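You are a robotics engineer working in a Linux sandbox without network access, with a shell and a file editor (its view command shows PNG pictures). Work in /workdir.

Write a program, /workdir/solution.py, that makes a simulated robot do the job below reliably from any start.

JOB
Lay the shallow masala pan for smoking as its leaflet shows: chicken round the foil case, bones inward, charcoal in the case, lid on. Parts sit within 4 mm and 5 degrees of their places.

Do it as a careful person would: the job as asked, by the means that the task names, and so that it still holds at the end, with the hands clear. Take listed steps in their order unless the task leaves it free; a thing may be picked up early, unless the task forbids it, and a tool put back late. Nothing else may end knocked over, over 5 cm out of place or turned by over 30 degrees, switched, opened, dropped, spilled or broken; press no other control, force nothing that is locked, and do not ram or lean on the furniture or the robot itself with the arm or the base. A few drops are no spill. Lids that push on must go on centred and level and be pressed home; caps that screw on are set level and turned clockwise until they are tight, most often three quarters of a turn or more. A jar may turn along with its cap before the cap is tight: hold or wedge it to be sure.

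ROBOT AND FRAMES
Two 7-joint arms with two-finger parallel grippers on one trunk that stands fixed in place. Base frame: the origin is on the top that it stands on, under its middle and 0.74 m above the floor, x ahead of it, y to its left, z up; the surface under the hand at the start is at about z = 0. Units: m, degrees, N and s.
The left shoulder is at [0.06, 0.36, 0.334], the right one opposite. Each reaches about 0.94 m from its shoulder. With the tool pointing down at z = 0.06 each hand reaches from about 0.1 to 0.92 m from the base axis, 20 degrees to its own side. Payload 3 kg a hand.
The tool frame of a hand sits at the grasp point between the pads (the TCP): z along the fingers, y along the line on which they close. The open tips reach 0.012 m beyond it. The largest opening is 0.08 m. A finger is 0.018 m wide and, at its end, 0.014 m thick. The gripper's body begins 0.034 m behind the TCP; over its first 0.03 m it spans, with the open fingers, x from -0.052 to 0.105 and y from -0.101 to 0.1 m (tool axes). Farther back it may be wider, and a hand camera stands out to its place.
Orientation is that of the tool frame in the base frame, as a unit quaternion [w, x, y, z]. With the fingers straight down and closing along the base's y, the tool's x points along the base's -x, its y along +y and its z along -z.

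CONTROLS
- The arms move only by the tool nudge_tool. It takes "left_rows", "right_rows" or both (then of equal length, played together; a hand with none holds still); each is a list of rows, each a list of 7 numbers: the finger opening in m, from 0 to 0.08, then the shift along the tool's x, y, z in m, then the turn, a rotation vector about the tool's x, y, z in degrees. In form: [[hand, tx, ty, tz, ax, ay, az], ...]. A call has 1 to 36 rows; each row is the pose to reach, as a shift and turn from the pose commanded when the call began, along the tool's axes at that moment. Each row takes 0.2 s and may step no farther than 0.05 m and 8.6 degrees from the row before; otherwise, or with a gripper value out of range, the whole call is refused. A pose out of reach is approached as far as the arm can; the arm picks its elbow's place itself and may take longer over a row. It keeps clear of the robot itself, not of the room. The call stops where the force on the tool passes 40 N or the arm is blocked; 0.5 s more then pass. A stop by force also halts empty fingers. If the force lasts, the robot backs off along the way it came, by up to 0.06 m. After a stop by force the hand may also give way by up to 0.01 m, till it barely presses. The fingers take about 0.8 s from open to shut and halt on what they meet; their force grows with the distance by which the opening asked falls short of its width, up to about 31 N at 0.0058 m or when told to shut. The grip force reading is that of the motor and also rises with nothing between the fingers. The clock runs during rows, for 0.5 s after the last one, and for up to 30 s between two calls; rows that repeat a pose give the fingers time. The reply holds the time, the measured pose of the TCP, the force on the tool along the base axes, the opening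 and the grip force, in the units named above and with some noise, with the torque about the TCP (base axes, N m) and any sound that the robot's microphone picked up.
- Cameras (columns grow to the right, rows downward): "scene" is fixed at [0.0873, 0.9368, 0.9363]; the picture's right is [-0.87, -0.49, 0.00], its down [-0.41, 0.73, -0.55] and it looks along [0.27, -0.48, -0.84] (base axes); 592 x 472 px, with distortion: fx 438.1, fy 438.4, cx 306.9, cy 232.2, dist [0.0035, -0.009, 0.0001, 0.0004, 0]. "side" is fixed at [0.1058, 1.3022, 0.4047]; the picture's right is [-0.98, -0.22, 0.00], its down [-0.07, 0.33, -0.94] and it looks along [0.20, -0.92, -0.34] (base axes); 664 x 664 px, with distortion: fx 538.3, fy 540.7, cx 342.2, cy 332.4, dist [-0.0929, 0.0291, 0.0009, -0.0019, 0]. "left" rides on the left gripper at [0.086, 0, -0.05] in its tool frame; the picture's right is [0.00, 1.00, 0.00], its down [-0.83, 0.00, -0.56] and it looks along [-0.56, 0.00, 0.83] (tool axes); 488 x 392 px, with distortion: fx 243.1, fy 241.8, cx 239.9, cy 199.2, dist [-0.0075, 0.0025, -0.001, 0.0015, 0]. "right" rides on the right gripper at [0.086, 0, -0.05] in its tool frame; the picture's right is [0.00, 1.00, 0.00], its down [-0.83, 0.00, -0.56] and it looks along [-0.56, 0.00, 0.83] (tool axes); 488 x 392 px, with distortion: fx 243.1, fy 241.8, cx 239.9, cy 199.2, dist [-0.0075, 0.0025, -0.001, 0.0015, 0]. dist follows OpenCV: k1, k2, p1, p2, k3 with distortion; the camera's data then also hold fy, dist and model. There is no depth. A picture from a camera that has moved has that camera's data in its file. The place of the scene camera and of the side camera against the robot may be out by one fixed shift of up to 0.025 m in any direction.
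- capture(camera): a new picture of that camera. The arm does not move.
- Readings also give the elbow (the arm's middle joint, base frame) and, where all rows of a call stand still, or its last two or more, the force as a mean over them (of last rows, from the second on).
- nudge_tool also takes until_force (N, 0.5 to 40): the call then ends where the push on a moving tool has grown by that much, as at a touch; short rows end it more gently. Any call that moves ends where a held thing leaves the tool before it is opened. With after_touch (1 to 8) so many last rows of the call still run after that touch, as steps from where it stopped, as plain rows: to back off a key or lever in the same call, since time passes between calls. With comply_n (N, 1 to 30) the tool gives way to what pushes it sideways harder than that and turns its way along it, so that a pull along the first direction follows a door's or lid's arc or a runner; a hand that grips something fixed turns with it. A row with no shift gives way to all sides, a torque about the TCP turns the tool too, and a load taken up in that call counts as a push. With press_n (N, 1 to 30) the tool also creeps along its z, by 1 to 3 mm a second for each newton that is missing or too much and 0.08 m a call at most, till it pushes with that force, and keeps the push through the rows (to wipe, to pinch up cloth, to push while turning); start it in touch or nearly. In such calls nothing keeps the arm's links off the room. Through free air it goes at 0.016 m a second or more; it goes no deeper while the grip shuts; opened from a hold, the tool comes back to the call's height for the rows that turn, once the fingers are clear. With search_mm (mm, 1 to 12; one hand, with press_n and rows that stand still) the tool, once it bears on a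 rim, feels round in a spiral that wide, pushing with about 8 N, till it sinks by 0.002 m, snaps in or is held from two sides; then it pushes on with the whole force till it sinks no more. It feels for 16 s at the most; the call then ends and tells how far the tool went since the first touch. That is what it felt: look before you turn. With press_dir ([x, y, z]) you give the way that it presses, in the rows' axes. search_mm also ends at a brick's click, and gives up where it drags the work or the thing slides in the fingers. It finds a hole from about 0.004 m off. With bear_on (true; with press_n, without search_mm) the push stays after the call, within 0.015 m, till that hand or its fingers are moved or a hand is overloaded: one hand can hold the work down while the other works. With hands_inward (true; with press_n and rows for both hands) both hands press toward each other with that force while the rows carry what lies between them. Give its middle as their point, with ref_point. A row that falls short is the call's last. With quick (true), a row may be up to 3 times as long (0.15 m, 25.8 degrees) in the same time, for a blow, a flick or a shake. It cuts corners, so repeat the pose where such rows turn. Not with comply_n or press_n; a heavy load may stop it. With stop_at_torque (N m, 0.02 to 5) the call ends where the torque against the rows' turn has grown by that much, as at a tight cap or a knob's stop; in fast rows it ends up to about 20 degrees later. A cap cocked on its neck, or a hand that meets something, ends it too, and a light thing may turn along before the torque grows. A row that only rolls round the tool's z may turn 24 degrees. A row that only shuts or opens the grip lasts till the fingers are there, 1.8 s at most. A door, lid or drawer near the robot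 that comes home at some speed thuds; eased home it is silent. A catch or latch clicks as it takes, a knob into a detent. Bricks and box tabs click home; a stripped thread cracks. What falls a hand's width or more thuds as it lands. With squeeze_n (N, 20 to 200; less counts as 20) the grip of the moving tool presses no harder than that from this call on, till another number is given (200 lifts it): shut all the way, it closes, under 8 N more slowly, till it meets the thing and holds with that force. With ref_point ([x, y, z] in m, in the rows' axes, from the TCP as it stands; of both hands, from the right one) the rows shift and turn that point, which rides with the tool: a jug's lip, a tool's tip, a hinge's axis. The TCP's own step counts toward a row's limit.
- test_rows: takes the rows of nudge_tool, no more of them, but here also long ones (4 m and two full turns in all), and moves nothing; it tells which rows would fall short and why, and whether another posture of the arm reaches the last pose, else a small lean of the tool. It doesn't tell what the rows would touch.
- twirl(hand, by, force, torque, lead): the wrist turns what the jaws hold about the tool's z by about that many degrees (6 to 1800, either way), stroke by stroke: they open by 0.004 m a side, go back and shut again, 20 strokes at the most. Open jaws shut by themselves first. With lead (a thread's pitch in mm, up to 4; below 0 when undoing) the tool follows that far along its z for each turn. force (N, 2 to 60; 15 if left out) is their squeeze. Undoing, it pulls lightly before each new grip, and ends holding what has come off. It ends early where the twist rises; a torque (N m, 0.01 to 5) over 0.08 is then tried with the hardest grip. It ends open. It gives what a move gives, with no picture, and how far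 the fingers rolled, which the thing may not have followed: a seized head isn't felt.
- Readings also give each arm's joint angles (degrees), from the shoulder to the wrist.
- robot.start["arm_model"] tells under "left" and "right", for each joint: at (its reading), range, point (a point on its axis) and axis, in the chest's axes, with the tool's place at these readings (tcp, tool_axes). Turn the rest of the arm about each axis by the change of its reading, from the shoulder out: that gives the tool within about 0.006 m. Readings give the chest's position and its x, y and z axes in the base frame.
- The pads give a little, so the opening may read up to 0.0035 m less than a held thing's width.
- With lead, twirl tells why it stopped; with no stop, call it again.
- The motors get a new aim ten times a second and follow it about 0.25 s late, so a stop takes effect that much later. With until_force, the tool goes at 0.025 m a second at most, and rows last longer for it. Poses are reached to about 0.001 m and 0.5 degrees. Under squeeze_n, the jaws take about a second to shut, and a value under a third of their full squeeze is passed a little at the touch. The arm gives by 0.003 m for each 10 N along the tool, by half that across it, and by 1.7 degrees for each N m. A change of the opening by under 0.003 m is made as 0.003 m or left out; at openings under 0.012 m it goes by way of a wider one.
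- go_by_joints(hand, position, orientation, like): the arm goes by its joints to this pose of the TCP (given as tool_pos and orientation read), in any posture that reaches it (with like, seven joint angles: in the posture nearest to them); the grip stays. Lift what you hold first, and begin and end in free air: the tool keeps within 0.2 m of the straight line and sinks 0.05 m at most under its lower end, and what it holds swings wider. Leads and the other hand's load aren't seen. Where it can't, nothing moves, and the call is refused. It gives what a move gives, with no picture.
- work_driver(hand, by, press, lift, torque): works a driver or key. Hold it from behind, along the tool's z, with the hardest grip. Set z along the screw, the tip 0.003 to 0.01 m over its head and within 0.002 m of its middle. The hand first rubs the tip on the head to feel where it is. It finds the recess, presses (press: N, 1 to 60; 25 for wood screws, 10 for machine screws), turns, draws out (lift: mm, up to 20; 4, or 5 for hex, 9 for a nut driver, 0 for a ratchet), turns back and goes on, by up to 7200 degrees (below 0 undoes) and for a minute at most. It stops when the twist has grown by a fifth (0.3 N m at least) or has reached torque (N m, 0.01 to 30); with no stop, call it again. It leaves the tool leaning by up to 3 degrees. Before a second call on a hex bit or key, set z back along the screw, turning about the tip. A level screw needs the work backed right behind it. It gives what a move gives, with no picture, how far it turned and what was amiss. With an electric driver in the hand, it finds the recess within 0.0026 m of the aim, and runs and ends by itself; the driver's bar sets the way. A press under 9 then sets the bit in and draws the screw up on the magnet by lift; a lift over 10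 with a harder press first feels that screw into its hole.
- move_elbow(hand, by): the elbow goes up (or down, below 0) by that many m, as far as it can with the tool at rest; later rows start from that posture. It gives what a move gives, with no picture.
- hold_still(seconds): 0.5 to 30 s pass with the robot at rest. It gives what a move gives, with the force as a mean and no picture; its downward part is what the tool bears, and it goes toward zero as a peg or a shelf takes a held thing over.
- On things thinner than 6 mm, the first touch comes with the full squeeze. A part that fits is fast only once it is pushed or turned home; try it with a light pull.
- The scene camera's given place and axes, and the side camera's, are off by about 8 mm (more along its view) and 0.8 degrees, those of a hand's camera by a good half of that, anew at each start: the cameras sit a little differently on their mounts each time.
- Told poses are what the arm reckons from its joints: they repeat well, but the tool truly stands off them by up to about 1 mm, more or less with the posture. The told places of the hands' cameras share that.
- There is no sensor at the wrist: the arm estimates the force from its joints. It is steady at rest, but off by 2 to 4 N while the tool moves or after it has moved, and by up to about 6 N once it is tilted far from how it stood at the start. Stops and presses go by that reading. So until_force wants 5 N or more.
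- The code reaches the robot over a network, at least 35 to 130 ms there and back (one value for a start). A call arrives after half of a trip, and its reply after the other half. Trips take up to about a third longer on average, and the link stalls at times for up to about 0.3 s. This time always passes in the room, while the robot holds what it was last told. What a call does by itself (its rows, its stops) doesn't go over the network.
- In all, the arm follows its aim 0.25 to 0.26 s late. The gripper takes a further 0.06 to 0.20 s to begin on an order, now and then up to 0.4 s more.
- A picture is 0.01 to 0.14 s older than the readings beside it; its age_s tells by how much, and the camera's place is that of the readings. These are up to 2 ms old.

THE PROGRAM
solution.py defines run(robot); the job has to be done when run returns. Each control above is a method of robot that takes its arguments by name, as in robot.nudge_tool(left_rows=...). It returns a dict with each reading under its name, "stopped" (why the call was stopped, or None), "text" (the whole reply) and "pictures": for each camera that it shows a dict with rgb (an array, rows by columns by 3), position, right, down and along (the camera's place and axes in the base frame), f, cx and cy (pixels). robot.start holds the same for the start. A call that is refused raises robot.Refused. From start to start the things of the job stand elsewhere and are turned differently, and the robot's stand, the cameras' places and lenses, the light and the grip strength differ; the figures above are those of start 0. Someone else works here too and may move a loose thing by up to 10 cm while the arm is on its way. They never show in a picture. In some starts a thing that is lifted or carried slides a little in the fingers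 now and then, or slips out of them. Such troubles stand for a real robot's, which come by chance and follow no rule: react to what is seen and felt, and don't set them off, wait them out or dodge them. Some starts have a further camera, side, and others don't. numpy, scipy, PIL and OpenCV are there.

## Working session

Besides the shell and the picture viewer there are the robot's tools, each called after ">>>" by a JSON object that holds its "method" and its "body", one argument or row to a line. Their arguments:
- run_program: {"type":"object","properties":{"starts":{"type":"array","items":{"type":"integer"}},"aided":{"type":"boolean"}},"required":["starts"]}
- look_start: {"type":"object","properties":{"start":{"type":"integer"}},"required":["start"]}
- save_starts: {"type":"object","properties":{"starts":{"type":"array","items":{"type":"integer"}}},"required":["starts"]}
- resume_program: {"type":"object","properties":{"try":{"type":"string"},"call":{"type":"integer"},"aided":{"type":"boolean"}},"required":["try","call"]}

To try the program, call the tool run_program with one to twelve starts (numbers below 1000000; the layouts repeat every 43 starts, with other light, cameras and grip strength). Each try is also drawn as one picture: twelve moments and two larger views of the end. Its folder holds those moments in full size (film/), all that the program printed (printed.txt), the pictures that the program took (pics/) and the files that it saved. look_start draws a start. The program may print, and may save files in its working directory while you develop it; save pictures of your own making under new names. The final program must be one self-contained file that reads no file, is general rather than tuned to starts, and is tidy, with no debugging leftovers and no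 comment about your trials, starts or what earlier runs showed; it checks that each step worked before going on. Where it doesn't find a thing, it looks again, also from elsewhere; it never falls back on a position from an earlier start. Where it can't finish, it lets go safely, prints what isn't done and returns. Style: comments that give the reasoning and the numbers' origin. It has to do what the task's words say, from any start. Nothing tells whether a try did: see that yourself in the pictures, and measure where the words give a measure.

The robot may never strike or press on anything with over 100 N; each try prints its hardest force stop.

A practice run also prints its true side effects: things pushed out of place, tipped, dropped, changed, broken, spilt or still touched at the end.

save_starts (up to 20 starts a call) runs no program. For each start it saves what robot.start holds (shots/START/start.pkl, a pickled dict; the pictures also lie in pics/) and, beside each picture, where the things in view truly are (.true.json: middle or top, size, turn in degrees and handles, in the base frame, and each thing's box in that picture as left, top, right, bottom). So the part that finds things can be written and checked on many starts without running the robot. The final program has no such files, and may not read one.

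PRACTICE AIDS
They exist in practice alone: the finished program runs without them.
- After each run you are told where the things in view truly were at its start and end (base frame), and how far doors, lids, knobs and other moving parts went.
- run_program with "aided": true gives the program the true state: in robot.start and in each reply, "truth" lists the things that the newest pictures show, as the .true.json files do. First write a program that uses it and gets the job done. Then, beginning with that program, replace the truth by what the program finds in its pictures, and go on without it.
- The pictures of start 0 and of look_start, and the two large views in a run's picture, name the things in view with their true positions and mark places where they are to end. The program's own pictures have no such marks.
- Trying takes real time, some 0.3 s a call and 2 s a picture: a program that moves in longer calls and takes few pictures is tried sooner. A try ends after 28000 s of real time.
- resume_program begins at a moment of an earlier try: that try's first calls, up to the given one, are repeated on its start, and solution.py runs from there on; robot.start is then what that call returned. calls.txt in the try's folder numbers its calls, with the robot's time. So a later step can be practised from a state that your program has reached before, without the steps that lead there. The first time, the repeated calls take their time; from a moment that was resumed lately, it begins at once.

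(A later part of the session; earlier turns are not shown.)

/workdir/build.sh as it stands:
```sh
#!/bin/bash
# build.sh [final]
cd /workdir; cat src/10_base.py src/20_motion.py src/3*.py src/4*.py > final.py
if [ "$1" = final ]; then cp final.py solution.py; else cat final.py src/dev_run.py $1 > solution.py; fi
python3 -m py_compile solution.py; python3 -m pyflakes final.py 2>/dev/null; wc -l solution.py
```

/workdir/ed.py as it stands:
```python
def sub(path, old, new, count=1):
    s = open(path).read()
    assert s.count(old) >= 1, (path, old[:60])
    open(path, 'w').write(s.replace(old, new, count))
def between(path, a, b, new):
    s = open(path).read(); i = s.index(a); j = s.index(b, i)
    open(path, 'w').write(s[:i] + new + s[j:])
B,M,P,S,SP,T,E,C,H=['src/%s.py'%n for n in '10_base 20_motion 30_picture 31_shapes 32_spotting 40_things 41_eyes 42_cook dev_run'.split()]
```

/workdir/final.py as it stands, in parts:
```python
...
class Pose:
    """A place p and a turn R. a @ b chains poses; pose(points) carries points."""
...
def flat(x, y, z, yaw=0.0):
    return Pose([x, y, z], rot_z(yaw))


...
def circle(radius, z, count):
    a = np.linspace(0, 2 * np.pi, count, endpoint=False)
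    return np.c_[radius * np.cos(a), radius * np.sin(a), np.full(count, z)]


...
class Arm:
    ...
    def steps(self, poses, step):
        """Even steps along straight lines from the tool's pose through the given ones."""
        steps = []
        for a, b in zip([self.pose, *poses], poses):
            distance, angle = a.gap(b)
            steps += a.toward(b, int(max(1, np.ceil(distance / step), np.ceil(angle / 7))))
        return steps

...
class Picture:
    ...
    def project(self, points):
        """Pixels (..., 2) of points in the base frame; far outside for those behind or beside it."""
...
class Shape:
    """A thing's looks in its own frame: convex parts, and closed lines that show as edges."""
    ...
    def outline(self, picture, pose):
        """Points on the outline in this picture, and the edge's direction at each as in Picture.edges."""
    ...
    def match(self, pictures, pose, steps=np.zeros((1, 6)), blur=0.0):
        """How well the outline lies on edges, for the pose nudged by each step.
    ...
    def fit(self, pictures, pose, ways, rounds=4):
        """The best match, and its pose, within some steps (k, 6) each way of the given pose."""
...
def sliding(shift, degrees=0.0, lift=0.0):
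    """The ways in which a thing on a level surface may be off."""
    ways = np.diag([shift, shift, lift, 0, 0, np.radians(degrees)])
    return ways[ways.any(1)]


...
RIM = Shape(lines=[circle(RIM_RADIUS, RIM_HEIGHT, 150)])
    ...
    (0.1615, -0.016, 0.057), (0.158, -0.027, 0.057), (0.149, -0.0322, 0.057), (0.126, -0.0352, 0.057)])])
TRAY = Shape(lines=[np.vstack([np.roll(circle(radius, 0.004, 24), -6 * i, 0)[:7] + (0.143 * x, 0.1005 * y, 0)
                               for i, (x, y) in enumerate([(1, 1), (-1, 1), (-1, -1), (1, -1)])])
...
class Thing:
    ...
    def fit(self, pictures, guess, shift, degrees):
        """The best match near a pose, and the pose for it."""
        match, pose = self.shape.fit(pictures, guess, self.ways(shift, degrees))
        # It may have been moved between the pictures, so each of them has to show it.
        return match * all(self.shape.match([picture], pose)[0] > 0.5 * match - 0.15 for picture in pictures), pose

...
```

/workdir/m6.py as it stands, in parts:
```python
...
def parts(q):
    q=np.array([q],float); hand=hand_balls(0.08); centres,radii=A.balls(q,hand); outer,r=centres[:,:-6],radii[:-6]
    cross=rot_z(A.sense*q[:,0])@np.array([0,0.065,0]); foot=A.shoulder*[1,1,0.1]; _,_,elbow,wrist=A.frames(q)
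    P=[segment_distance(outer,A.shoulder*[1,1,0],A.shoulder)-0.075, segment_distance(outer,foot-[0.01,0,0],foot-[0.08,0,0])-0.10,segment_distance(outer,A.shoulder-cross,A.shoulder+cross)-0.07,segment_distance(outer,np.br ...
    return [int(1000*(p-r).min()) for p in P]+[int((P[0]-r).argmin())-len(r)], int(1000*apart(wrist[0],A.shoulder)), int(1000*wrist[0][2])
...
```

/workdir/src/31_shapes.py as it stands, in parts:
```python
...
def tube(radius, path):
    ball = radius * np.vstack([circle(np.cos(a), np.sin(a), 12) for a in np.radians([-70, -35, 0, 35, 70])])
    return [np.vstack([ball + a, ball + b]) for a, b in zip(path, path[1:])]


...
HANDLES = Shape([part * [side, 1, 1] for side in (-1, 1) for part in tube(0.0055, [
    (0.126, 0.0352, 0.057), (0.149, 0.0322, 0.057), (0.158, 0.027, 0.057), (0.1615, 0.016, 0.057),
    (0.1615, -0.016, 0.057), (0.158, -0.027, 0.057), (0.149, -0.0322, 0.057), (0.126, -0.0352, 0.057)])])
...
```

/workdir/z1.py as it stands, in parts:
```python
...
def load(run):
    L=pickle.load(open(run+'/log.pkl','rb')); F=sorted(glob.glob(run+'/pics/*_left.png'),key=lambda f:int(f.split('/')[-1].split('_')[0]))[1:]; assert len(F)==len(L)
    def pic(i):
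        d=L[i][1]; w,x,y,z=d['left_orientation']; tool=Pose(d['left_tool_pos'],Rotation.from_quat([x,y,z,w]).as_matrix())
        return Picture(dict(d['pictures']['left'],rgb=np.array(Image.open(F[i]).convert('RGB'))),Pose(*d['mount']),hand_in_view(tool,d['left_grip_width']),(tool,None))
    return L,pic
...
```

```bash
cd /workdir && sed -n 330,356p runs/071_start1393/dev.txt | cut -c1-520; sed -n 285,295p runs/071_start1393/calls.txt | cut -c1-500
```

```text
275 396s       nudge [0.2805, 0.7309, 0.0209] [65, -37, -133, 140, 122, 13, -5] [1.6, -2.1, 4.8] 0.0431  {'until_force': 7} 
276 398s       nudge [0.2806, 0.7309, 0.021] [65, -37, -133, 140, 122, 13, -5] [1.8, -1.9, 5.0] 0.0291   
277 400s       nudge [0.2792, 0.7303, 0.1202] [38, -24, -102, 150, 100, 10, 28] [1.9, -0.6, 3.0] 0.0291   
277 400s  SET drumstick [-0.075  0.013  0.024] 170
278 402s       go_by [0.3881, 0.6671, 0.1505] [43, -29, -97, 151, 68, 21, 28] [2.0, -1.5, 3.8] 0.0291   
279 403s       go_by [0.4448, 0.5595, 0.1754] [49, -32, -93, 151, 38, 32, 28] [-0.2, -1.3, 3.3] 0.0291   
280 405s       go_by [0.4389, 0.4621, 0.1823] [53, -36, -87, 152, 8, 43, 28] [-2.0, 0.7, 0.5] 0.0291   
281 406s       go_by [0.4086, 0.4201, 0.1739] [57, -39, -82, 153, -21, 53, 27] [-2.1, 2.0, -0.1] 0.0291   
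282 408s       go_by [0.408, 0.4343, 0.1714] [62, -42, -77, 154, -52, 62, 28] [-0.6, 0.8, -0.2] 0.0291   
283 409s       go_by [0.2524, 0.4298, 0.125] [68, -56, -89, 159, -53, 95, 29] [-1.1, 3.4, -2.7] 0.0291   
284 410s       nudge [0.2515, 0.4301, 0.1248] [67, -56, -89, 160, -54, 95, 28] [-1.6, 3.7, -3.6] 0.0291   
286 410s    picture 47 
286 410s   check pan True 1.85 [ 0.5 -0.2  0. ] [0.3195 0.4187 0.    ] yaw 0.6 tilt 0 ERR 0.5 0.7 yaw -0.4 (true z 0.0380 tilt 0)
287 412s       nudge [0.2496, 0.4303, 0.065] [77, -55, -104, 158, -62, 88, 31] [0.0, 4.0, -2.8] 0.0291   
288 414s       nudge [0.247, 0.4306, 0.0338] [81, -57, -111, 156, -67, 86, 32] [-2.1, 4.2, -2.0] 0.0291  {'until_force': 9} 
289 415s       nudge [0.2479, 0.4313, 0.0249] [83, -58, -113, 156, -68, 85, 33] [-1.1, 3.8, 0.2] 0.0291  {'until_force': 7} 
290 416s       nudge [0.248, 0.4309, 0.0247] [82, -58, -113, 156, -69, 85, 33] [-1.5, 4.2, -1.2] 0.0372 STOPPED stopped in row 1 (left hand): the force on the tool passed its limit at 40 N (the readings are from after the stop); the commanded pose is now the measured one  
291 417s       nudge [0.2484, 0.4303, 0.066] [76, -55, -104, 158, -62, 88, 30] [-1.1, 4.1, -3.4] 0.0372   
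292 417s    picture 48 set_down/withdraw
293 419s       nudge [0.253, 0.4296, 0.1242] [68, -55, -89, 159, -53, 94, 29] [-1.7, 5.1, -2.0] 0.0372   
294 419s    picture 49 set_down/withdraw
294 419s   see drumstick [0.93]  [0.2456 0.4323 0.0235] yaw 170.8 tilt 0 ERR 0.6 0.3 yaw -0.2 (true z 0.0230 tilt 0)
294 419s  LAID drumstick seen [-0.6 -1.4  0. ] [-0.   0.   0.3] TRUE [-0.4 -2.3 -0.5] yaw 0 tilt 0
294 419s LAY drumstick
294 419s  TAKE drumstick [0.376 0.757 0.02 ] yaw 20 lean 35 width 0.029 cost 7
295 421s       nudge [0.253, 0.4296, 0.1241] [68, -55, -89, 159, -53, 94, 29] [-2.0, 4.8, -1.8] 0.0431   
296 423s       go_by [0.311, 0.3573, 0.1478] [69, -47, -95, 154, -18, 73, 27] [-3.1, 4.4, -1.8] 0.0431   
285 410.3 s capture
286 411.6 s nudge_tool
287 413.6 s nudge_tool
288 414.9 s nudge_tool
289 415.8 s nudge_tool
290 417.4 s nudge_tool
291 417.5 s capture
292 418.6 s nudge_tool
293 418.7 s capture
294 420.9 s nudge_tool
295 422.7 s go_by_joints
```

```bash
cd /workdir && cat z1.py | head -40; ls runs/071_start1393/pics | head -8; ls runs/071_start1393/pics | wc -l
```

```text
exec(open('final.py').read())
import pickle,glob,re,sys
from PIL import Image
np.set_printoptions(precision=1,suppress=True,linewidth=200)
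def load(run):
    L=pickle.load(open(run+'/log.pkl','rb')); F=sorted(glob.glob(run+'/pics/*_left.png'),key=lambda f:int(f.split('/')[-1].split('_')[0]))[1:]; assert len(F)==len(L)
    def pic(i):
        d=L[i][1]; w,x,y,z=d['left_orientation']; tool=Pose(d['left_tool_pos'],Rotation.from_quat([x,y,z,w]).as_matrix())
        return Picture(dict(d['pictures']['left'],rgb=np.array(Image.open(F[i]).convert('RGB'))),Pose(*d['mount']),hand_in_view(tool,d['left_grip_width']),(tool,None))
    return L,pic
def vec(m): return np.r_[m.p*1000,Rotation.from_matrix(m.R).as_rotvec(degrees=True)*10]
if __name__=='__main__':
  for run in sys.argv[1:]:
    L,pic=load(run); mount=Pose(*L[-1][1]['mount'])
    pans=[[t['centre'] for t in l[1]['truth'] if 'masala' in t['name']] for l in L]; c=np.array(pans[4][0])
    idx=[i for i,l in enumerate(L) if pans[i] and apart(pans[i][0],c)<0.0011 and (i<7 or l[0]=='' or 'look_into' in l[0])][:22]
    P=[pic(i) for i in idx]
    for p in P: p.pose=p.told@mount
    rays=[rim_rays(p,c,0.005) for p in P]
    def misfit(x):
        m=Pose().nudged(x[:6]); return np.concatenate([rim_misfit(p.told@m,r,x[6:]) for p,r in zip(P,rays)]+[x[:6]/[0.003,0.003,0.006,0.005,0.005,0.005]])
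    x0=np.r_[mount.p,Rotation.from_matrix(mount.R).as_rotvec(),c[:2]]
    r=least_squares(misfit,x0,loss='soft_l1',f_scale=0.3,x_scale=0.001); m2=Pose().nudged(r.x[:6])
    print(run,'first',vec(mount),'all',vec(m2),'mid',(r.x[6:]-c[:2])*1000)
    if len(sys.argv)<4:
      for i,p,ry in zip(idx,P,rays):
        o=[]
        for m in (mount,m2):
            if len(ry)<10: continue
            f=least_squares(lambda x:rim_misfit(p.told@m,ry,x),c[:2],loss='soft_l1',f_scale=0.3,x_scale=0.001); o+=[(f.x-c[:2])*1000,round(float(np.median(np.abs(f.fun))),2)]
        p.pose=p.told@mount; g=RIM.fit([p],flat(*c[:2],0),sliding(0.005))
        print(i,L[i][0][-12:],(p.told.p-c).round(2)*100,len(ry),*o,'edgefit',(g[1].p-c)[:2]*1000)
000_left.json
000_left.png
000_right.json
000_right.png
000_scene.json
000_scene.png
000_side.json
000_side.png
210
```

```bash
cd /workdir && ls -d runs/0[4-7]* | wc -l; grep -n "passed its limit" runs/0[4-7]*/dev.txt | sed -E 's/STOPPED stopped in (row [0-9]+).*limit at ([0-9]+ N).*/\1 \2/' | cut -c1-220
```

```text
164
runs/054_start1059/dev.txt:950:764 955s       nudge [0.3143, 0.4493, 0.1141] [56, -50, -90, 158, -52, 70, 44] [2.0, -2.2, -0.9] 0.0373 row 1 40 N
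runs/071_start1393/dev.txt:346:290 416s       nudge [0.248, 0.4309, 0.0247] [82, -58, -113, 156, -69, 85, 33] [-1.5, 4.2, -1.2] 0.0372 row 1 40 N
```

```bash
cd /workdir && sed -n 938,956p runs/054_start1059/dev.txt | cut -c1-200; grep -c . runs/064_start1298/calls.txt; python3 - <<'EOF'
# how long do the calls last in 1298? a call cut short would show
import re
L=[l.split() for l in open('/workdir/runs/064_start1298/calls.txt')]
print(L[:3])
EOF
```

```text
753 943s       nudge [0.3146, 0.4606, 0.181] [25, -56, -72, 168, -40, 59, 89] [1.8, 2.2, -0.5] 0.051   
754 945s       go_by [0.314, 0.4528, 0.1946] [36, -57, -70, 162, -40, 73, 66] [0.2, 2.3, 0.0] 0.051   
755 946s       go_by [0.3143, 0.4497, 0.2149] [47, -58, -69, 156, -40, 86, 43] [0.4, 0.4, -0.5] 0.051   
756 947s       nudge [0.3146, 0.4496, 0.2158] [47, -57, -69, 156, -39, 87, 43] [1.0, 1.8, -1.9] 0.051   
758 947s    picture 131 approach
758 947s   see lid [1.82]  [0.3138 0.4491 0.0651] yaw 69.4 tilt 0 ERR -0.2 -0.9 yaw 0.0 (true z 0.0960 tilt 0)
759 949s       nudge [0.314, 0.4492, 0.1551] [51, -53, -80, 158, -46, 77, 43] [-0.2, 2.3, 0.0] 0.051   
760 949s    picture 132 approach
760 949s   see lid [1.76]  [0.3139 0.4493 0.0653] yaw 69.4 tilt 0 ERR -0.1 -0.7 yaw 0.0 (true z 0.0960 tilt 0)
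761 951s       nudge [0.314, 0.4492, 0.1553] [52, -53, -80, 158, -46, 77, 43] [1.5, 2.6, -1.3] 0.051   
762 953s       nudge [0.3142, 0.4488, 0.1234] [56, -51, -88, 158, -50, 72, 44] [1.6, -0.7, 0.0] 0.051  {'until_force': 9} 
763 954s       nudge [0.3146, 0.4492, 0.115] [56, -50, -89, 158, -52, 70, 44] [1.4, 2.1, -0.1] 0.051  {'until_force': 7} 
764 955s       nudge [0.3143, 0.4493, 0.1141] [56, -50, -90, 158, -52, 70, 44] [2.0, -2.2, -0.9] 0.0373 STOPPED stopped in row 1 (left hand): the force on the tool passed its limit at 40 N (the readin
765 957s       nudge [0.3135, 0.449, 0.2169] [46, -57, -68, 156, -39, 86, 43] [-0.4, 2.7, -7.3] 0.0373   
766 962s       nudge [0.2343, 0.1567, 0.1496] [115, -38, -75, 160, -36, 67, 33] [0.6, 2.1, -7.7] 0.0373   
767 963s       nudge [0.2334, 0.1558, 0.0904] [131, -30, -93, 161, -39, 54, 33] [-0.5, 1.5, -6.7] 0.0373   
768 965s       nudge [0.2327, 0.1564, 0.0578] [143, -31, -108, 159, -43, 49, 35] [1.6, 2.8, -6.2] 0.0373  {'until_force': 9} 
769 966s       nudge [0.2333, 0.1558, 0.0503] [146, -31, -111, 159, -45, 47, 36] [-0.8, 2.7, -6.4] 0.0373  {'until_force': 7} 
770 968s       nudge [0.2331, 0.1556, 0.0498] [146, -31, -111, 159, -45, 47, 36] [1.1, 1.0, -1.5] 0.0491   
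601
[['1', '2.4', 's', 'go_by_joints'], ['2', '4.1', 's', 'go_by_joints'], ['3', '5.6', 's', 'go_by_joints']]
```

```bash
cd /workdir && python3 - <<'EOF'
import pickle
L=pickle.load(open('runs/071_start1382/log.pkl','rb'))
for i in (0,3,4,5):
    print(L[i][0],[t for t in L[i][1]['truth'] if 'masala' in t['name']])
EOF
ls *.py | tr '\n' ' '; ls shots | wc -l
```

```text
survey/overviews [{'name': 'shallow masala pan', 'centre': [0.312, 0.502, 0.038], 'size': [0.334, 0.246, 0.075], 'yaw': 5.0, 'tilt': 0, 'foot_top_z': [0.0, 0.075]}]
survey/find [{'name': 'shallow masala pan', 'centre': [0.312, 0.502, 0.038], 'size': [0.334, 0.246, 0.075], 'yaw': 5.0, 'tilt': 0, 'foot_top_z': [0.0, 0.075]}]
survey [{'name': 'shallow masala pan', 'centre': [0.312, 0.502, 0.038], 'size': [0.334, 0.246, 0.075], 'yaw': 5.0, 'tilt': 0, 'foot_top_z': [0.0, 0.075]}]
survey [{'name': 'shallow masala pan', 'centre': [0.312, 0.502, 0.038], 'size': [0.334, 0.246, 0.075], 'yaw': 5.0, 'tilt': 0, 'foot_top_z': [0.0, 0.075]}]
a1.py a2.py a3.py a4.py a5.py a6.py a7.py a8.py a9.py aik.py c1.py c2.py c3.py c4.py c5.py c6.py c7.py c8.py c9.py coalmatch.py d1.py d10.py d11.py d12.py d2.py d20.py d21.py d22.py d3.py d4.py d5.py d6.py d7.py d8.py d9.py dry.py dump.py dv.py e1.py e10.py e11.py e12.py e2.py e20.py e21.py e22.py e23.py e3.py e30.py e31.py e32.py e4.py e5.py e6.py e7.py e8.py e9.py e_1.py e_2.py e_3.py ed.py ends.py fake.py fe.py final.py holds.py hull.py hull2.py hull3.py k1.py k10.py k11.py k12.py k13.py k14.py k15.py k16.py k17.py k18.py k2.py k3.py k4.py k5.py k6.py k7.py k8.py k9.py lib.py lids.py m1.py m2.py m3.py m4.py m5.py m6.py m7.py mont.py mv.py p1.py p2.py p3.py p4.py p5.py p6.py p7.py p8.py q1.py q2.py q3.py q4.py q5.py q6.py q7.py q8.py reach.py rect.py shapefit.py shapefit2.py show.py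 solution.py st.py t1.py t2.py t3.py t4.py t5.py truth.py w1.py w2.py w3.py x1.py x10.py x11.py x12.py x13.py x2.py x3.py x4.py x5.py x6.py x7.py x8.py x_probe.py y1.py y10.py y11.py y12.py y13.py y14.py y2.py y3.py y4.py y5.py y6.py y7.py y8.py y9.py z1.py z2.py z3.py z4.py z5.py z6.py z7.py z8.py 48
```

```bash
cd /workdir && cat > h1.py <<'EOF'
exec(open('z1.py').read().split("if __name__")[0])
import matplotlib; matplotlib.use('Agg')
EOF
python3 -c "import matplotlib" 2>&1; cat > h1.py <<'EOF'
exec(open('z1.py').read().split("if __name__")[0])
for run in sorted(glob.glob('runs/071*')):
    L,pic=load(run); mount=Pose(*L[-1][1]['mount'])
    line=[l for l in open(run+'/dev.txt') if 'SURVEYED' in l][0]
    m=re.search(r'pan \[ *([\d.-]+) +([\d.-]+).*?yaw ([\d.-]+)',line); x,y,yaw=map(float,m.groups())
    idx=[i for i,l in enumerate(L) if l[0]=='survey'][-6:]
    T=[t for t in L[idx[-1]][1]['truth'] if 'masala' in t['name']][0]; ty=(T['yaw']+90)%180-90
    P=[pic(i) for i in idx]
    for p in P: p.pose=p.told@mount
    A=np.arange(-2,2.01,0.1); steps=np.zeros((len(A),6)); steps[:,5]=np.radians(A)
    pose=flat(x,y,0,ty)
    per=[]
    for p in P:
        for h in (0,1):
            S_=Shape(HANDLES.parts[7*h:7*h+7]); n=len(S_.outline(p,pose)[0])
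            mm=S_.match([p],pose,steps); per.append('%5.1f(%3d)'%(A[mm.argmax()],n) if n>20 else '    -     ')
    mm=HANDLES.match(P,pose,steps)
    print(run[-4:],'est %.1f'%(yaw-ty),' '.join(per)); print('      ',np.round(mm[::2],2).tolist())
EOF
python3 h1.py
```

```text
Traceback (most recent call last):
  File "<string>", line 1, in <module>
    import matplotlib
ModuleNotFoundError: No module named 'matplotlib'
1382 est -0.9  -0.2( 71)  -0.5(166)  -0.1(188)  -1.1(264)  -0.2( 47)  -1.0(160)  -0.9(316)     -       -1.1(194)   0.4(243)     -        0.2(319)
       [0.49, 0.55, 0.62, 0.71, 0.79, 0.83, 0.84, 0.82, 0.79, 0.78, 0.76, 0.74, 0.69, 0.63, 0.56, 0.51, 0.46, 0.44, 0.42, 0.41, 0.4]
1389 est -1.0   0.1(126)  -1.1(160)  -0.3(193)  -1.1(254)   0.2( 82)  -1.1( 89)  -1.2(323)     -       -1.4(214)   0.4(225)     -        0.0(322)
       [0.51, 0.57, 0.65, 0.72, 0.76, 0.77, 0.76, 0.75, 0.74, 0.74, 0.74, 0.72, 0.66, 0.59, 0.52, 0.48, 0.45, 0.43, 0.41, 0.39, 0.38]
1391 est 0.7   0.6(134)  -0.1(165)   0.7(191)  -0.5(250)   0.8(118)  -0.3( 74)  -0.3(315)     -       -0.5(217)   1.1(221)     -        0.7(314)
       [0.44, 0.47, 0.5, 0.53, 0.57, 0.64, 0.72, 0.79, 0.84, 0.85, 0.85, 0.84, 0.84, 0.85, 0.84, 0.79, 0.72, 0.64, 0.58, 0.53, 0.5]
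1393 est -0.4   0.6(149)  -0.4(168)   0.5(199)  -0.6(267)   0.4( 63)  -0.4( 61)  -0.6(336)     -       -0.6(265)   0.5(201)     -        0.5(334)
       [0.41, 0.43, 0.47, 0.52, 0.59, 0.67, 0.75, 0.79, 0.81, 0.8, 0.79, 0.78, 0.77, 0.74, 0.69, 0.62, 0.55, 0.5, 0.46, 0.43, 0.41]
1396 est -0.5   0.3( 57)  -0.2(168)   0.4(200)  -0.7(269)   0.1( 55)  -0.5( 90)  -0.6(339)     -       -0.9(228)   0.6(223)     -        0.5(337)
       [0.41, 0.43, 0.46, 0.51, 0.59, 0.67, 0.75, 0.78, 0.78, 0.75, 0.73, 0.72, 0.71, 0.68, 0.63, 0.56, 0.49, 0.44, 0.41, 0.39, 0.38]
1399 est -0.3   0.2( 64)  -0.1(158)   0.5(187)  -0.7(247)   0.5( 77)  -0.5( 93)  -0.4(317)     -       -0.8(219)   0.8(211)     -        0.5(313)
       [0.4, 0.42, 0.45, 0.49, 0.55, 0.63, 0.71, 0.77, 0.79, 0.79, 0.77, 0.77, 0.76, 0.73, 0.67, 0.61, 0.55, 0.5, 0.46, 0.42, 0.41]
1402 est 0.5   0.6(165)   0.1(161)   1.1(187)  -0.8(268)   0.9(107)   0.0( 79)   0.0(312)     -       -0.3(194)   1.2(252)     -        0.9(313)
       [0.4, 0.42, 0.46, 0.5, 0.53, 0.56, 0.6, 0.65, 0.7, 0.74, 0.77, 0.79, 0.79, 0.8, 0.79, 0.77, 0.71, 0.64, 0.58, 0.52, 0.48]
1405 est -0.3   0.0( 85)   0.0(163)   0.7(214)  -0.7(212)   0.4(141)  -0.4(116)  -0.5(307)     -       -0.7(208)   0.8(214)     -        0.7(304)
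       [0.5, 0.52, 0.55, 0.6, 0.66, 0.74, 0.82, 0.87, 0.89, 0.89, 0.89, 0.89, 0.89, 0.87, 0.82, 0.75, 0.67, 0.61, 0.55, 0.51, 0.48]
1408 est -0.2   0.1( 56)   0.1(165)   0.9(226)  -0.3(221)   0.6( 71)  -0.2( 81)  -0.3(331)     -       -0.6(225)   1.1(224)     -        0.9(326)
       [0.45, 0.46, 0.48, 0.5, 0.54, 0.6, 0.68, 0.76, 0.83, 0.85, 0.84, 0.82, 0.82, 0.83, 0.82, 0.78, 0.71, 0.63, 0.56, 0.51, 0.47]
1411 est 0.9   0.3( 63)   0.5(170)   1.2(196)  -0.4(236)   1.0(122)  -0.4( 27)   0.0(313)     -       -0.2(218)   1.3(225)     -        1.0(315)
       [0.35, 0.37, 0.38, 0.4, 0.43, 0.47, 0.52, 0.59, 0.66, 0.71, 0.74, 0.74, 0.73, 0.73, 0.74, 0.74, 0.71, 0.65, 0.58, 0.52, 0.48]
1414 est -0.1   0.4( 65)   0.2(165)   0.8(192)  -0.2(252)   1.0( 76)  -0.3( 79)  -0.3(322)     -       -0.3(213)   1.1(219)     -        1.1(320)
       [0.42, 0.44, 0.46, 0.48, 0.52, 0.57, 0.64, 0.72, 0.79, 0.81, 0.81, 0.79, 0.77, 0.76, 0.76, 0.75, 0.71, 0.65, 0.58, 0.53, 0.49]
1417 est -0.6   0.4(190)  -0.6(162)   0.4(189)  -0.9(248)   1.1( 85)  -0.7( 70)  -0.5(309)     -       -0.9(224)   0.5(218)     -        0.4(308)
       [0.43, 0.45, 0.49, 0.55, 0.62, 0.69, 0.74, 0.76, 0.75, 0.75, 0.75, 0.75, 0.74, 0.69, 0.64, 0.57, 0.51, 0.45, 0.42, 0.4, 0.39]
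```

```bash
cd /workdir && cat > h2.py <<'EOF'
exec(open('z1.py').read().split("if __name__")[0])
D=[]
for run in sorted(glob.glob('runs/071*')):
    L,pic=load(run); mount=Pose(*L[-1][1]['mount'])
    line=[l for l in open(run+'/dev.txt') if 'SURVEYED' in l][0]
    m=re.search(r'pan \[ *([\d.-]+) +([\d.-]+).*?yaw ([\d.-]+)',line); x,y,yaw=map(float,m.groups())
    idx=[i for i,l in enumerate(L) if l[0]=='survey'][-6:]
    T=[t for t in L[idx[-1]][1]['truth'] if 'masala' in t['name']][0]; ty=(T['yaw']+90)%180-90
    P=[pic(i) for i in idx]
    for p in P: p.pose=p.told@mount
    A=np.arange(-2.5,2.51,0.1); steps=np.zeros((len(A),6)); steps[:,5]=np.radians(A)
    mm=HANDLES.match(P,flat(x,y,0,ty),steps); w=np.maximum(mm-0.75*mm.max(),0); c=(w*A).sum()/w.sum()
    D.append((run[-4:],P,flat(x,y,0,ty+c),ty,c))
if __name__=='__main__':
    print([(d[0],round(d[4],2)) for d in D])
    # a picture of the handle with the model's outline
    from PIL import Image
    tiles=[]
    for n in (0,7):
      _,P,pose,_,_=D[n]
      for k,h in ((3,0),(5,1),(4,1),(2,0)):
        p=P[k]; S_=Shape(HANDLES.parts[7*h:7*h+7]); pts,_=S_.outline(p,pose); px=p.project(pose(pts)); c=px.mean(0); Z=4; R=55
        M=np.array([[Z,0,-Z*(c[0]-R)],[0,Z,-Z*(c[1]-R)]]); im=cv2.warpAffine(p.rgb,M,(2*R*Z,2*R*Z),flags=cv2.INTER_CUBIC).clip(0,255).astype(np.uint8).copy()
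        for q in px: cv2.circle(im,tuple(np.round(M@np.r_[q,1]).astype(int).tolist()),1,(255,0,0),-1)
        tiles.append(im)
    Image.fromarray(np.vstack([np.hstack(tiles[:4]),np.hstack(tiles[4:])])).save('/tmp/h2.png')
EOF
python3 h2.py
```

```text
[('1382', np.float64(-0.58)), ('1389', np.float64(-0.61)), ('1391', np.float64(0.2)), ('1393', np.float64(-0.09)), ('1396', np.float64(-0.21)), ('1399', np.float64(-0.06)), ('1402', np.float64(0.41)), ('1405', np.float64(0.01)), ('1408', np.float64(0.22)), ('1411', np.float64(0.49)), ('1414', np.float64(0.25)), ('1417', np.float64(-0.19))]
```

View /tmp/h2.png

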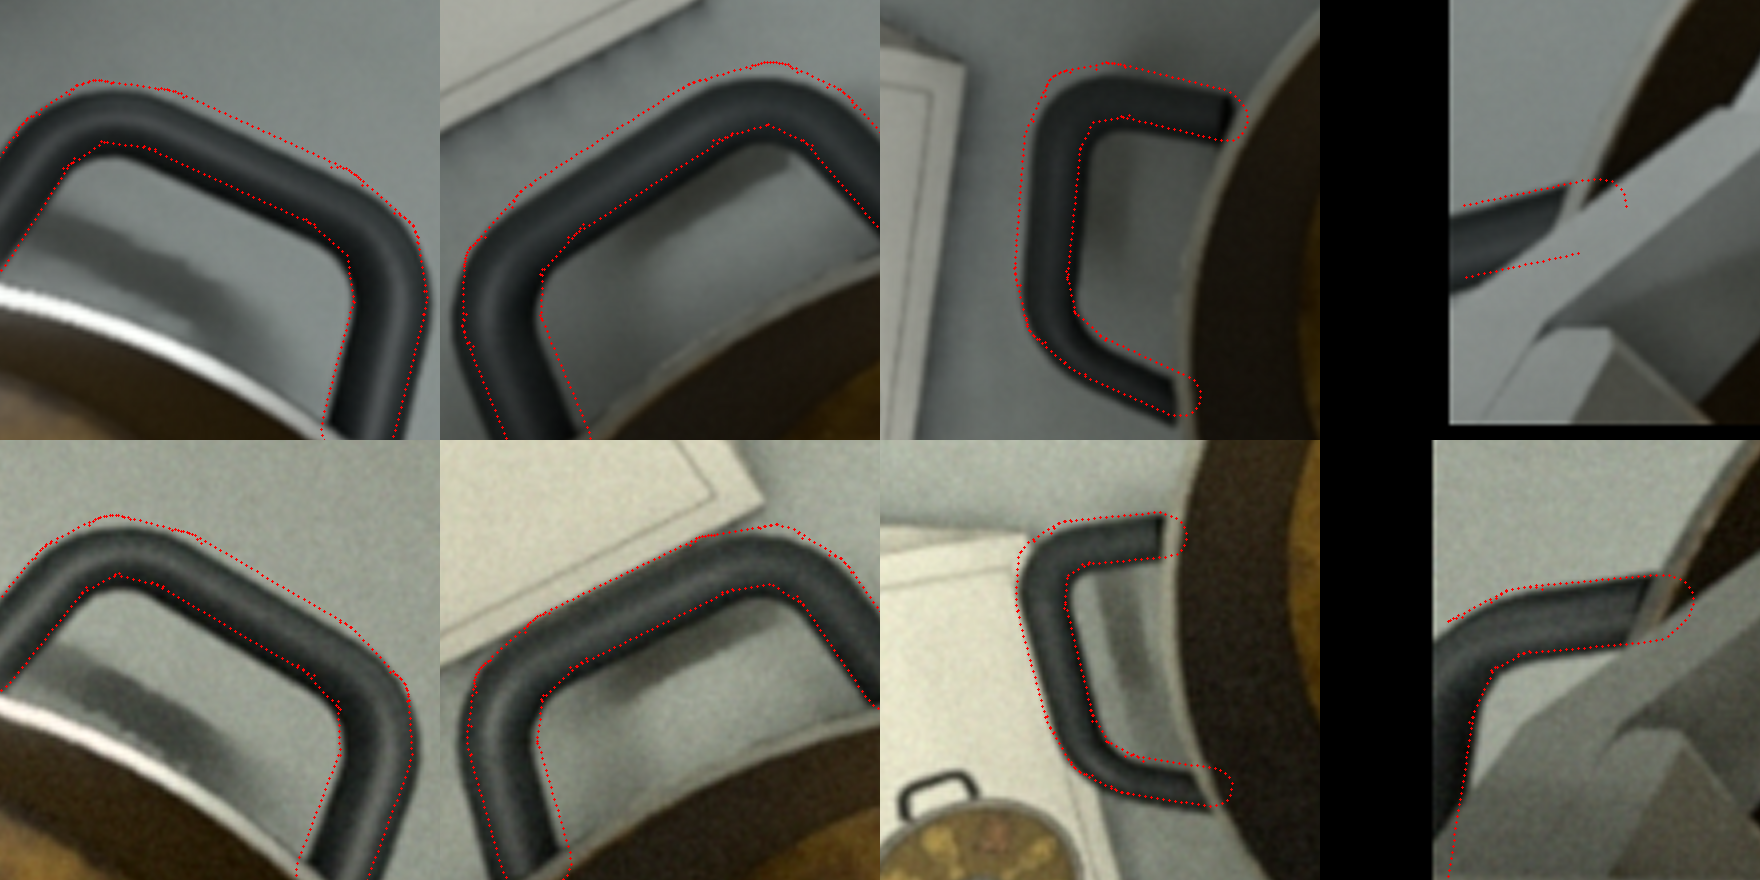

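```bash
cd /workdir && cat > h3.py <<'EOF'
exec(open('h2.py').read().split("if __name__=='__main__':\n    print")[0])
from scipy.optimize import minimize
def model(v):
    r,z0,z1,y0,x1,y1,x2,y2,x3,y3=v/1000
    half=[(0.128,y0,z0),(x1,y1,z1),(x2,y2,z1),(x3,y3,z1)]
    path=half+[(x,-y,z) for x,y,z in half[::-1]]
    return Shape([part*[s,1,1] for s in (-1,1) for part in tube(r,path)])
DD=[D[i] for i in (0,2,4,7,9,11)]
def score(v): 
    S_=model(v); return -np.mean([S_.match(P,pose)[0] for _,P,pose,_,_ in DD])
v=np.array([5.5,55,55,35.2,149,32.2,158,27,161.5,16.])
best=score(v); print(best)
for step in (1,0.5,0.25):
  for rep in range(2):
    for i in range(len(v)):
        for sg in (1,-1):
            ok=False
            while True:
                w=v.copy(); w[i]+=sg*step; s=score(w)
                if s<best-1e-4: best,v,ok=s,w,True
                else: break
            if ok: break
    print(step,round(best,3),v.tolist(),flush=True)
EOF
time python3 h3.py
```

```text
-0.7904690617751752
1 -0.987 [4.5, 64.0, 56.0, 36.2, 149.0, 32.2, 157.0, 27.0, 161.5, 19.0]
1 -1.005 [4.5, 62.0, 55.0, 36.2, 150.0, 32.2, 158.0, 27.0, 161.5, 19.0]
0.5 -1.009 [4.5, 61.5, 55.0, 36.2, 150.0, 32.2, 157.5, 27.0, 161.5, 19.5]
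0.5 -1.009 [4.5, 61.5, 55.0, 36.2, 150.0, 32.2, 157.5, 27.0, 161.5, 19.5]
0.25 -1.015 [4.5, 61.5, 55.0, 36.45, 149.75, 31.950000000000003, 157.5, 27.0, 161.5, 19.5]
0.25 -1.023 [4.5, 61.5, 55.25, 36.45, 150.0, 31.950000000000003, 157.5, 27.0, 161.25, 19.75]
real	0m20.701s
user	0m20.184s
sys	0m0.497s
```

```bash
cd /workdir && cat > h3.py <<'EOF'
exec(open('h2.py').read().split("if __name__=='__main__':\n    print")[0])
def model(v):
    r,z0,z1,y0,x1,y1,x2,y2,x3,y3=v/1000
    half=[(0.130,y0,z0),(x1,y1,z1),(x2,y2,z1),(x3,y3,z1)]
    path=half+[(x,-y,z) for x,y,z in half[::-1]]
    return Shape([part*[s,1,1] for s in (-1,1) for part in tube(r,path)])
DD=[D[i] for i in (0,2,4,7,9,11)]
def score(v): 
    S_=model(v); return -np.mean([S_.match(P,pose)[0] for _,P,pose,_,_ in DD])
rng=np.random.default_rng(0)
if __name__=='__main__':
 for z in (50,52,54,56,58):
  for r in (5.5,):
    v=np.array([r,z,z,35.2,149,32.2,158,27,161.5,16.])
    best=score(v); b0=best
    for step in (1,1,0.5,0.5):
      for i in [1,2,3,4,5,6,7,8,9,0]:
        for sg in (1,-1):
            ok=False
            while True:
                w=v.copy(); w[i]+=sg*step; s=score(w)
                if s<best-1e-4: best,v,ok=s,w,True
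                else: break
            if ok: break
    print(z,round(b0,2),round(best,3),v.round(2).tolist(),flush=True)
EOF
time python3 h3.py
```

```text
50 -0.56 -1.34 [5.5, 63.0, 58.5, 34.7, 149.5, 31.2, 155.0, 27.0, 158.5, 20.5]
52 -0.64 -1.34 [5.5, 63.0, 58.5, 34.7, 149.5, 31.2, 155.0, 27.0, 158.5, 20.5]
54 -0.74 -1.34 [5.5, 63.0, 58.5, 34.7, 149.5, 31.2, 155.0, 27.0, 158.5, 20.5]
56 -0.82 -1.34 [5.5, 63.0, 58.5, 34.7, 149.5, 31.2, 155.0, 27.0, 158.5, 20.5]
58 -0.8 -1.34 [5.5, 63.0, 58.5, 34.7, 149.5, 31.2, 155.0, 27.0, 158.5, 20.5]
real	1m10.255s
user	1m9.623s
sys	0m0.464s
```

```bash
cd /workdir && cat > h4.py <<'EOF'
exec(open('h2.py').read().split("if __name__=='__main__':\n    print")[0])
def model(v):
    r=v[0]/1000; half=[tuple(p) for p in np.r_[130,v[1:]].reshape(4,3)/1000]
    path=half+[(x,-y,z) for x,y,z in half[::-1]]
    return Shape([part*[s,1,1] for s in (-1,1) for part in tube(r,path)])
def score(v): 
    S_=model(v); return -np.mean([S_.match(P,pose)[0] for _,P,pose,_,_ in D])
v=np.array([5.5,34.7,63,149.5,31.2,58.5,155,27,58.5,158.5,20.5,58.5]); best=score(v)
for step in (0.5,0.5,0.25,0.25):
      for i in range(len(v)):
        for sg in (1,-1):
            ok=False
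            while True:
                w=v.copy(); w[i]+=sg*step; s=score(w)
                if s<best-1e-4: best,v,ok=s,w,True
                else: break
            if ok: break
      print(round(best,3),v.round(2).tolist(),flush=True)
S_=model(v)
for n,P,pose,ty,c in D:
    A=np.arange(-2,2.01,0.05); steps=np.zeros((len(A),6)); steps[:,5]=np.radians(A)
    mm=S_.match(P,flat(*pose.p,ty),steps); print(n,'centroid %.2f argmax %.2f'%(c,A[mm.argmax()]),np.round(mm[::5],2).tolist())
EOF
time python3 h4.py
```

```text
-1.397 [5.5, 34.7, 62.0, 149.5, 31.2, 60.5, 155.0, 27.0, 59.0, 158.5, 20.0, 59.0]
-1.454 [5.5, 34.7, 61.0, 148.5, 31.2, 61.0, 155.0, 27.0, 59.5, 158.0, 20.5, 59.5]
-1.509 [5.75, 34.7, 60.75, 147.75, 31.2, 61.25, 154.25, 27.0, 60.0, 157.75, 20.0, 59.75]
-1.516 [5.75, 34.7, 60.75, 147.5, 31.2, 61.5, 154.0, 27.0, 60.25, 157.75, 20.0, 60.0]
1382 centroid -0.58 argmax -0.40 [0.74, 0.79, 0.87, 0.98, 1.16, 1.38, 1.52, 1.49, 1.3, 1.07, 0.89, 0.79, 0.73, 0.69, 0.65, 0.61, 0.58]
1389 centroid -0.61 argmax -0.50 [0.67, 0.73, 0.8, 0.93, 1.13, 1.32, 1.39, 1.29, 1.07, 0.87, 0.75, 0.67, 0.61, 0.57, 0.53, 0.5, 0.48]
1391 centroid 0.20 argmax 0.25 [0.6, 0.64, 0.69, 0.73, 0.8, 0.88, 1.02, 1.24, 1.47, 1.56, 1.47, 1.24, 1.01, 0.85, 0.76, 0.7, 0.66]
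1393 centroid -0.09 argmax -0.05 [0.65, 0.69, 0.73, 0.79, 0.88, 1.04, 1.25, 1.44, 1.51, 1.39, 1.17, 0.96, 0.82, 0.74, 0.68, 0.64, 0.61]
1396 centroid -0.21 argmax -0.10 [0.67, 0.71, 0.74, 0.8, 0.89, 1.06, 1.31, 1.52, 1.55, 1.36, 1.09, 0.89, 0.78, 0.71, 0.67, 0.64, 0.6]
1399 centroid -0.06 argmax 0.00 [0.63, 0.67, 0.7, 0.74, 0.81, 0.95, 1.19, 1.46, 1.58, 1.46, 1.19, 0.95, 0.8, 0.71, 0.66, 0.64, 0.61]
1402 centroid 0.41 argmax 0.45 [0.58, 0.61, 0.66, 0.7, 0.75, 0.81, 0.9, 1.06, 1.29, 1.5, 1.54, 1.38, 1.14, 0.94, 0.82, 0.73, 0.69]
1405 centroid 0.01 argmax 0.00 [0.61, 0.67, 0.71, 0.76, 0.82, 0.95, 1.17, 1.39, 1.49, 1.41, 1.2, 0.98, 0.83, 0.74, 0.68, 0.63, 0.59]
1408 centroid 0.22 argmax 0.30 [0.69, 0.74, 0.78, 0.83, 0.87, 0.94, 1.07, 1.28, 1.54, 1.68, 1.59, 1.33, 1.08, 0.92, 0.84, 0.78, 0.74]
1411 centroid 0.49 argmax 0.55 [0.55, 0.58, 0.63, 0.67, 0.71, 0.76, 0.84, 0.97, 1.16, 1.38, 1.48, 1.42, 1.23, 1.0, 0.84, 0.74, 0.69]
1414 centroid 0.25 argmax 0.40 [0.57, 0.61, 0.66, 0.7, 0.75, 0.81, 0.9, 1.06, 1.28, 1.42, 1.42, 1.27, 1.05, 0.87, 0.76, 0.7, 0.65]
1417 centroid -0.19 argmax -0.10 [0.64, 0.69, 0.75, 0.82, 0.93, 1.09, 1.3, 1.48, 1.49, 1.31, 1.06, 0.87, 0.75, 0.69, 0.65, 0.62, 0.59]
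real	0m29.474s
user	0m29.251s
sys	0m0.416s
```

```bash
cd /workdir && cat > h5.py <<'EOF'
exec(open('h2.py').read().split("if __name__=='__main__':\n    print")[0])
def model(v):
    r,z=v[:2]/1000; half=[(*p,z) for p in np.r_[130,v[2:]].reshape(4,2)/1000]
    path=half+[(x,-y,z) for x,y,z in half[::-1]]
    return Shape([part*[s,1,1] for s in (-1,1) for part in tube(r,path)])
def score(v): 
    S_=model(v); return -np.mean([S_.match(P,pose)[0] for _,P,pose,_,_ in D])
v=np.array([5.8,60.6,34.7,147.5,31.2,154,27,157.7,20]); best=score(v)
for step in (0.5,0.5,0.2,0.2,0.2):
      for i in range(len(v)):
        for sg in (1,-1):
            ok=False
            while True:
                w=v.copy(); w[i]+=sg*step; s=score(w)
                if s<best-1e-4: best,v,ok=s,w,True
                else: break
            if ok: break
      print(round(best,3),v.round(2).tolist(),flush=True)
EOF
python3 h5.py; grep -n "HANDLES" src/*.py | cut -c1-170
```

```text
-1.518 [5.8, 60.6, 34.7, 148.0, 31.2, 153.5, 27.0, 157.2, 20.5]
-1.536 [5.8, 61.1, 34.7, 147.5, 31.2, 153.5, 27.0, 157.2, 19.5]
-1.548 [5.6, 61.1, 34.7, 147.5, 31.4, 153.5, 27.0, 157.2, 19.5]
-1.549 [5.6, 61.1, 34.7, 147.3, 31.4, 153.5, 27.0, 157.2, 19.5]
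-1.549 [5.6, 61.1, 34.7, 147.3, 31.4, 153.5, 27.0, 157.2, 19.5]
src/31_shapes.py:42:HANDLES = Shape([part * [side, 1, 1] for side in (-1, 1) for part in tube(0.0055, [
src/40_things.py:98:        return self.pose(np.vstack([RIM.points, circle(0.127, 0.075, 150), HANDLES.points]))
src/41_eyes.py:131:                self.pan.pose = HANDLES.fit(pictures, flat(*middle, 0, self.pan.pose.yaw), sliding(0, 6))[1]
src/41_eyes.py:200:                pose = HANDLES.fit(pictures, pose, sliding(0, 88), 5)[1].at_height(0)
src/41_eyes.py:269:        for shape, pose in [(HANDLES, self.pan.pose)] + [(piece.shape, piece.pose) for piece in self.chicken]:
```

```bash
cd /workdir && cp final.py /tmp/final_oldhandles.py && python3 - <<'EOF'
from ed import *
s=open(S).read()
a=s.index("HANDLES = Shape("); b=s.index("TRAY = Shape(")
s=s[:a]+'''HANDLES = Shape([part * [side, 1, 1] for side in (-1, 1) for part in tube(0.0056, [
    (x / 1000, y / 1000, 0.0611) for x, y in ((130, 34.7), (147.3, 31.4), (153.5, 27), (157.2, 19.5),
                                              (157.2, -19.5), (153.5, -27), (147.3, -31.4), (130, -34.7))])])
'''+s[b:]
open(S,'w').write(s)
EOF
./build.sh && cat > h6.py <<'EOF'
exec(open('z1.py').read().split("if __name__")[0])
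old={}; exec(open('/tmp/final_oldhandles.py').read(),old); OLD=Shape(old['HANDLES'].parts)
E={'old':[], 'new':[]}
for run in sorted(glob.glob('runs/071*')):
    L,pic=load(run); mount=Pose(*L[-1][1]['mount'])
    line=[l for l in open(run+'/dev.txt') if 'SURVEYED' in l][0]
    m=re.search(r'pan \[ *([\d.-]+) +([\d.-]+).*?yaw ([\d.-]+)',line); x,y,yaw=map(float,m.groups())
    idx=[i for i,l in enumerate(L) if l[0]=='survey'][-6:]
    P=[pic(i) for i in idx]
    for p in P: p.pose=p.told@mount
    ref=HANDLES.fit(P,flat(x,y,0,yaw),sliding(0,6))[1]
    T=[t for t in L[idx[-1]][1]['truth'] if 'masala' in t['name']][0]; ty=(T['yaw']+90)%180-90
    o=[]
    far=[i for i,l in enumerate(L) if l[0]=='survey/find' and i<idx[0]][-1:]+[i for i,l in enumerate(L) if 'look_into' in l[0] or l[0]=='has_shifted']
    for i in far:
        p=pic(i); p.pose=p.told@mount
        mid=RIM.fit([p],ref,sliding(0.01))[1]
        r=[(S_.fit([p],flat(*mid.p,30),sliding(0,88),5)[1].yaw-ref.yaw+90)%180-90 for S_ in (OLD,HANDLES)]
        E['old'].append(r[0]); E['new'].append(r[1]); o.append('%.1f/%.1f'%tuple(r))
    print(run[-4:],'%.2f'%(ref.yaw-ty),*o)
for k,v in E.items(): print(k,np.sqrt(np.mean(np.square(v))),np.median(np.abs(v)))
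EOF
python3 h6.py
```

```text
1842 solution.py
1382 -0.44 0.1/0.1 0.1/0.1 0.1/0.1 64.0/0.1 0.1/0.1 0.1/0.1 0.1/0.1 2.6/1.2 -1.2/-2.1
1389 -0.54 0.1/0.1 -78.3/-77.2 0.3/0.1 0.1/0.1 0.3/0.1 -61.3/0.1 0.3/0.1 -60.3/0.1 0.3/0.1 -0.2/0.1 1.9/2.0
1391 0.24 0.0/0.0 -0.5/-0.2 80.2/-0.2 -50.4/-0.2 -0.5/-0.2 -0.2/-0.2 -54.0/-0.2 -0.7/-0.7 -52.8/-53.8
1393 -0.06 0.0/0.0 -77.2/0.0 0.0/0.2 83.6/83.1 -0.2/0.2 -77.5/0.0 0.0/0.2 -1.7/-2.0 -1.7/-2.2
1396 -0.10 0.2/0.2 -5.5/-0.1 0.2/-0.1 -55.0/46.8 0.2/-0.1 -56.6/47.7 0.2/-0.1 0.4/-0.9 2.0/2.0
1399 -0.01 0.2/0.2 -73.9/-0.1 0.2/-0.1 -68.3/-0.1 -0.1/-0.1 -68.3/-0.1 0.2/-0.1 0.3/0.2 2.1/-2.8
1402 0.42 0.1/-0.2 -5.0/-5.2 -0.2/-0.2 -5.2/-5.2 0.1/-0.2 -49.4/-5.2 -0.2/0.1 -48.9/-29.2 1.3/0.5
1405 0.04 0.1/0.1 -65.2/0.0 -0.2/0.1 -64.1/-63.6 0.1/0.1 -63.3/-63.8 0.1/0.1 -34.4/-8.3 -2.6/2.5
1408 0.26 -0.1/-0.1 -57.3/-57.3 -0.1/-0.1 -57.4/-57.3 -0.1/-0.1 -57.3/-55.9 -0.1/-0.1 -39.5/2.7 2.4/-2.9
1411 0.56 0.1/0.1 -0.2/-0.2 0.1/-0.2 -61.2/-0.2 0.1/0.1 -0.2/-0.2 0.1/-0.2 -0.5/-0.2 0.8/-0.4
1414 0.36 0.1/0.1 -0.1/-0.1 0.3/0.1 -0.1/-0.1 0.1/0.1 -56.5/-0.1 0.1/0.1 -0.1/-0.1 0.1/0.1 -0.4/-0.2 -2.4/-2.7
1417 -0.09 0.0/-0.2 -64.3/-64.9 0.0/-0.2 -64.3/-64.3 0.0/-0.2 -64.6/-64.6 0.0/-0.2 -28.8/-28.6 1.3/2.3
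old 33.05492907394799 0.2634857142857143
new 21.63793902974958 0.1971428571428504
```

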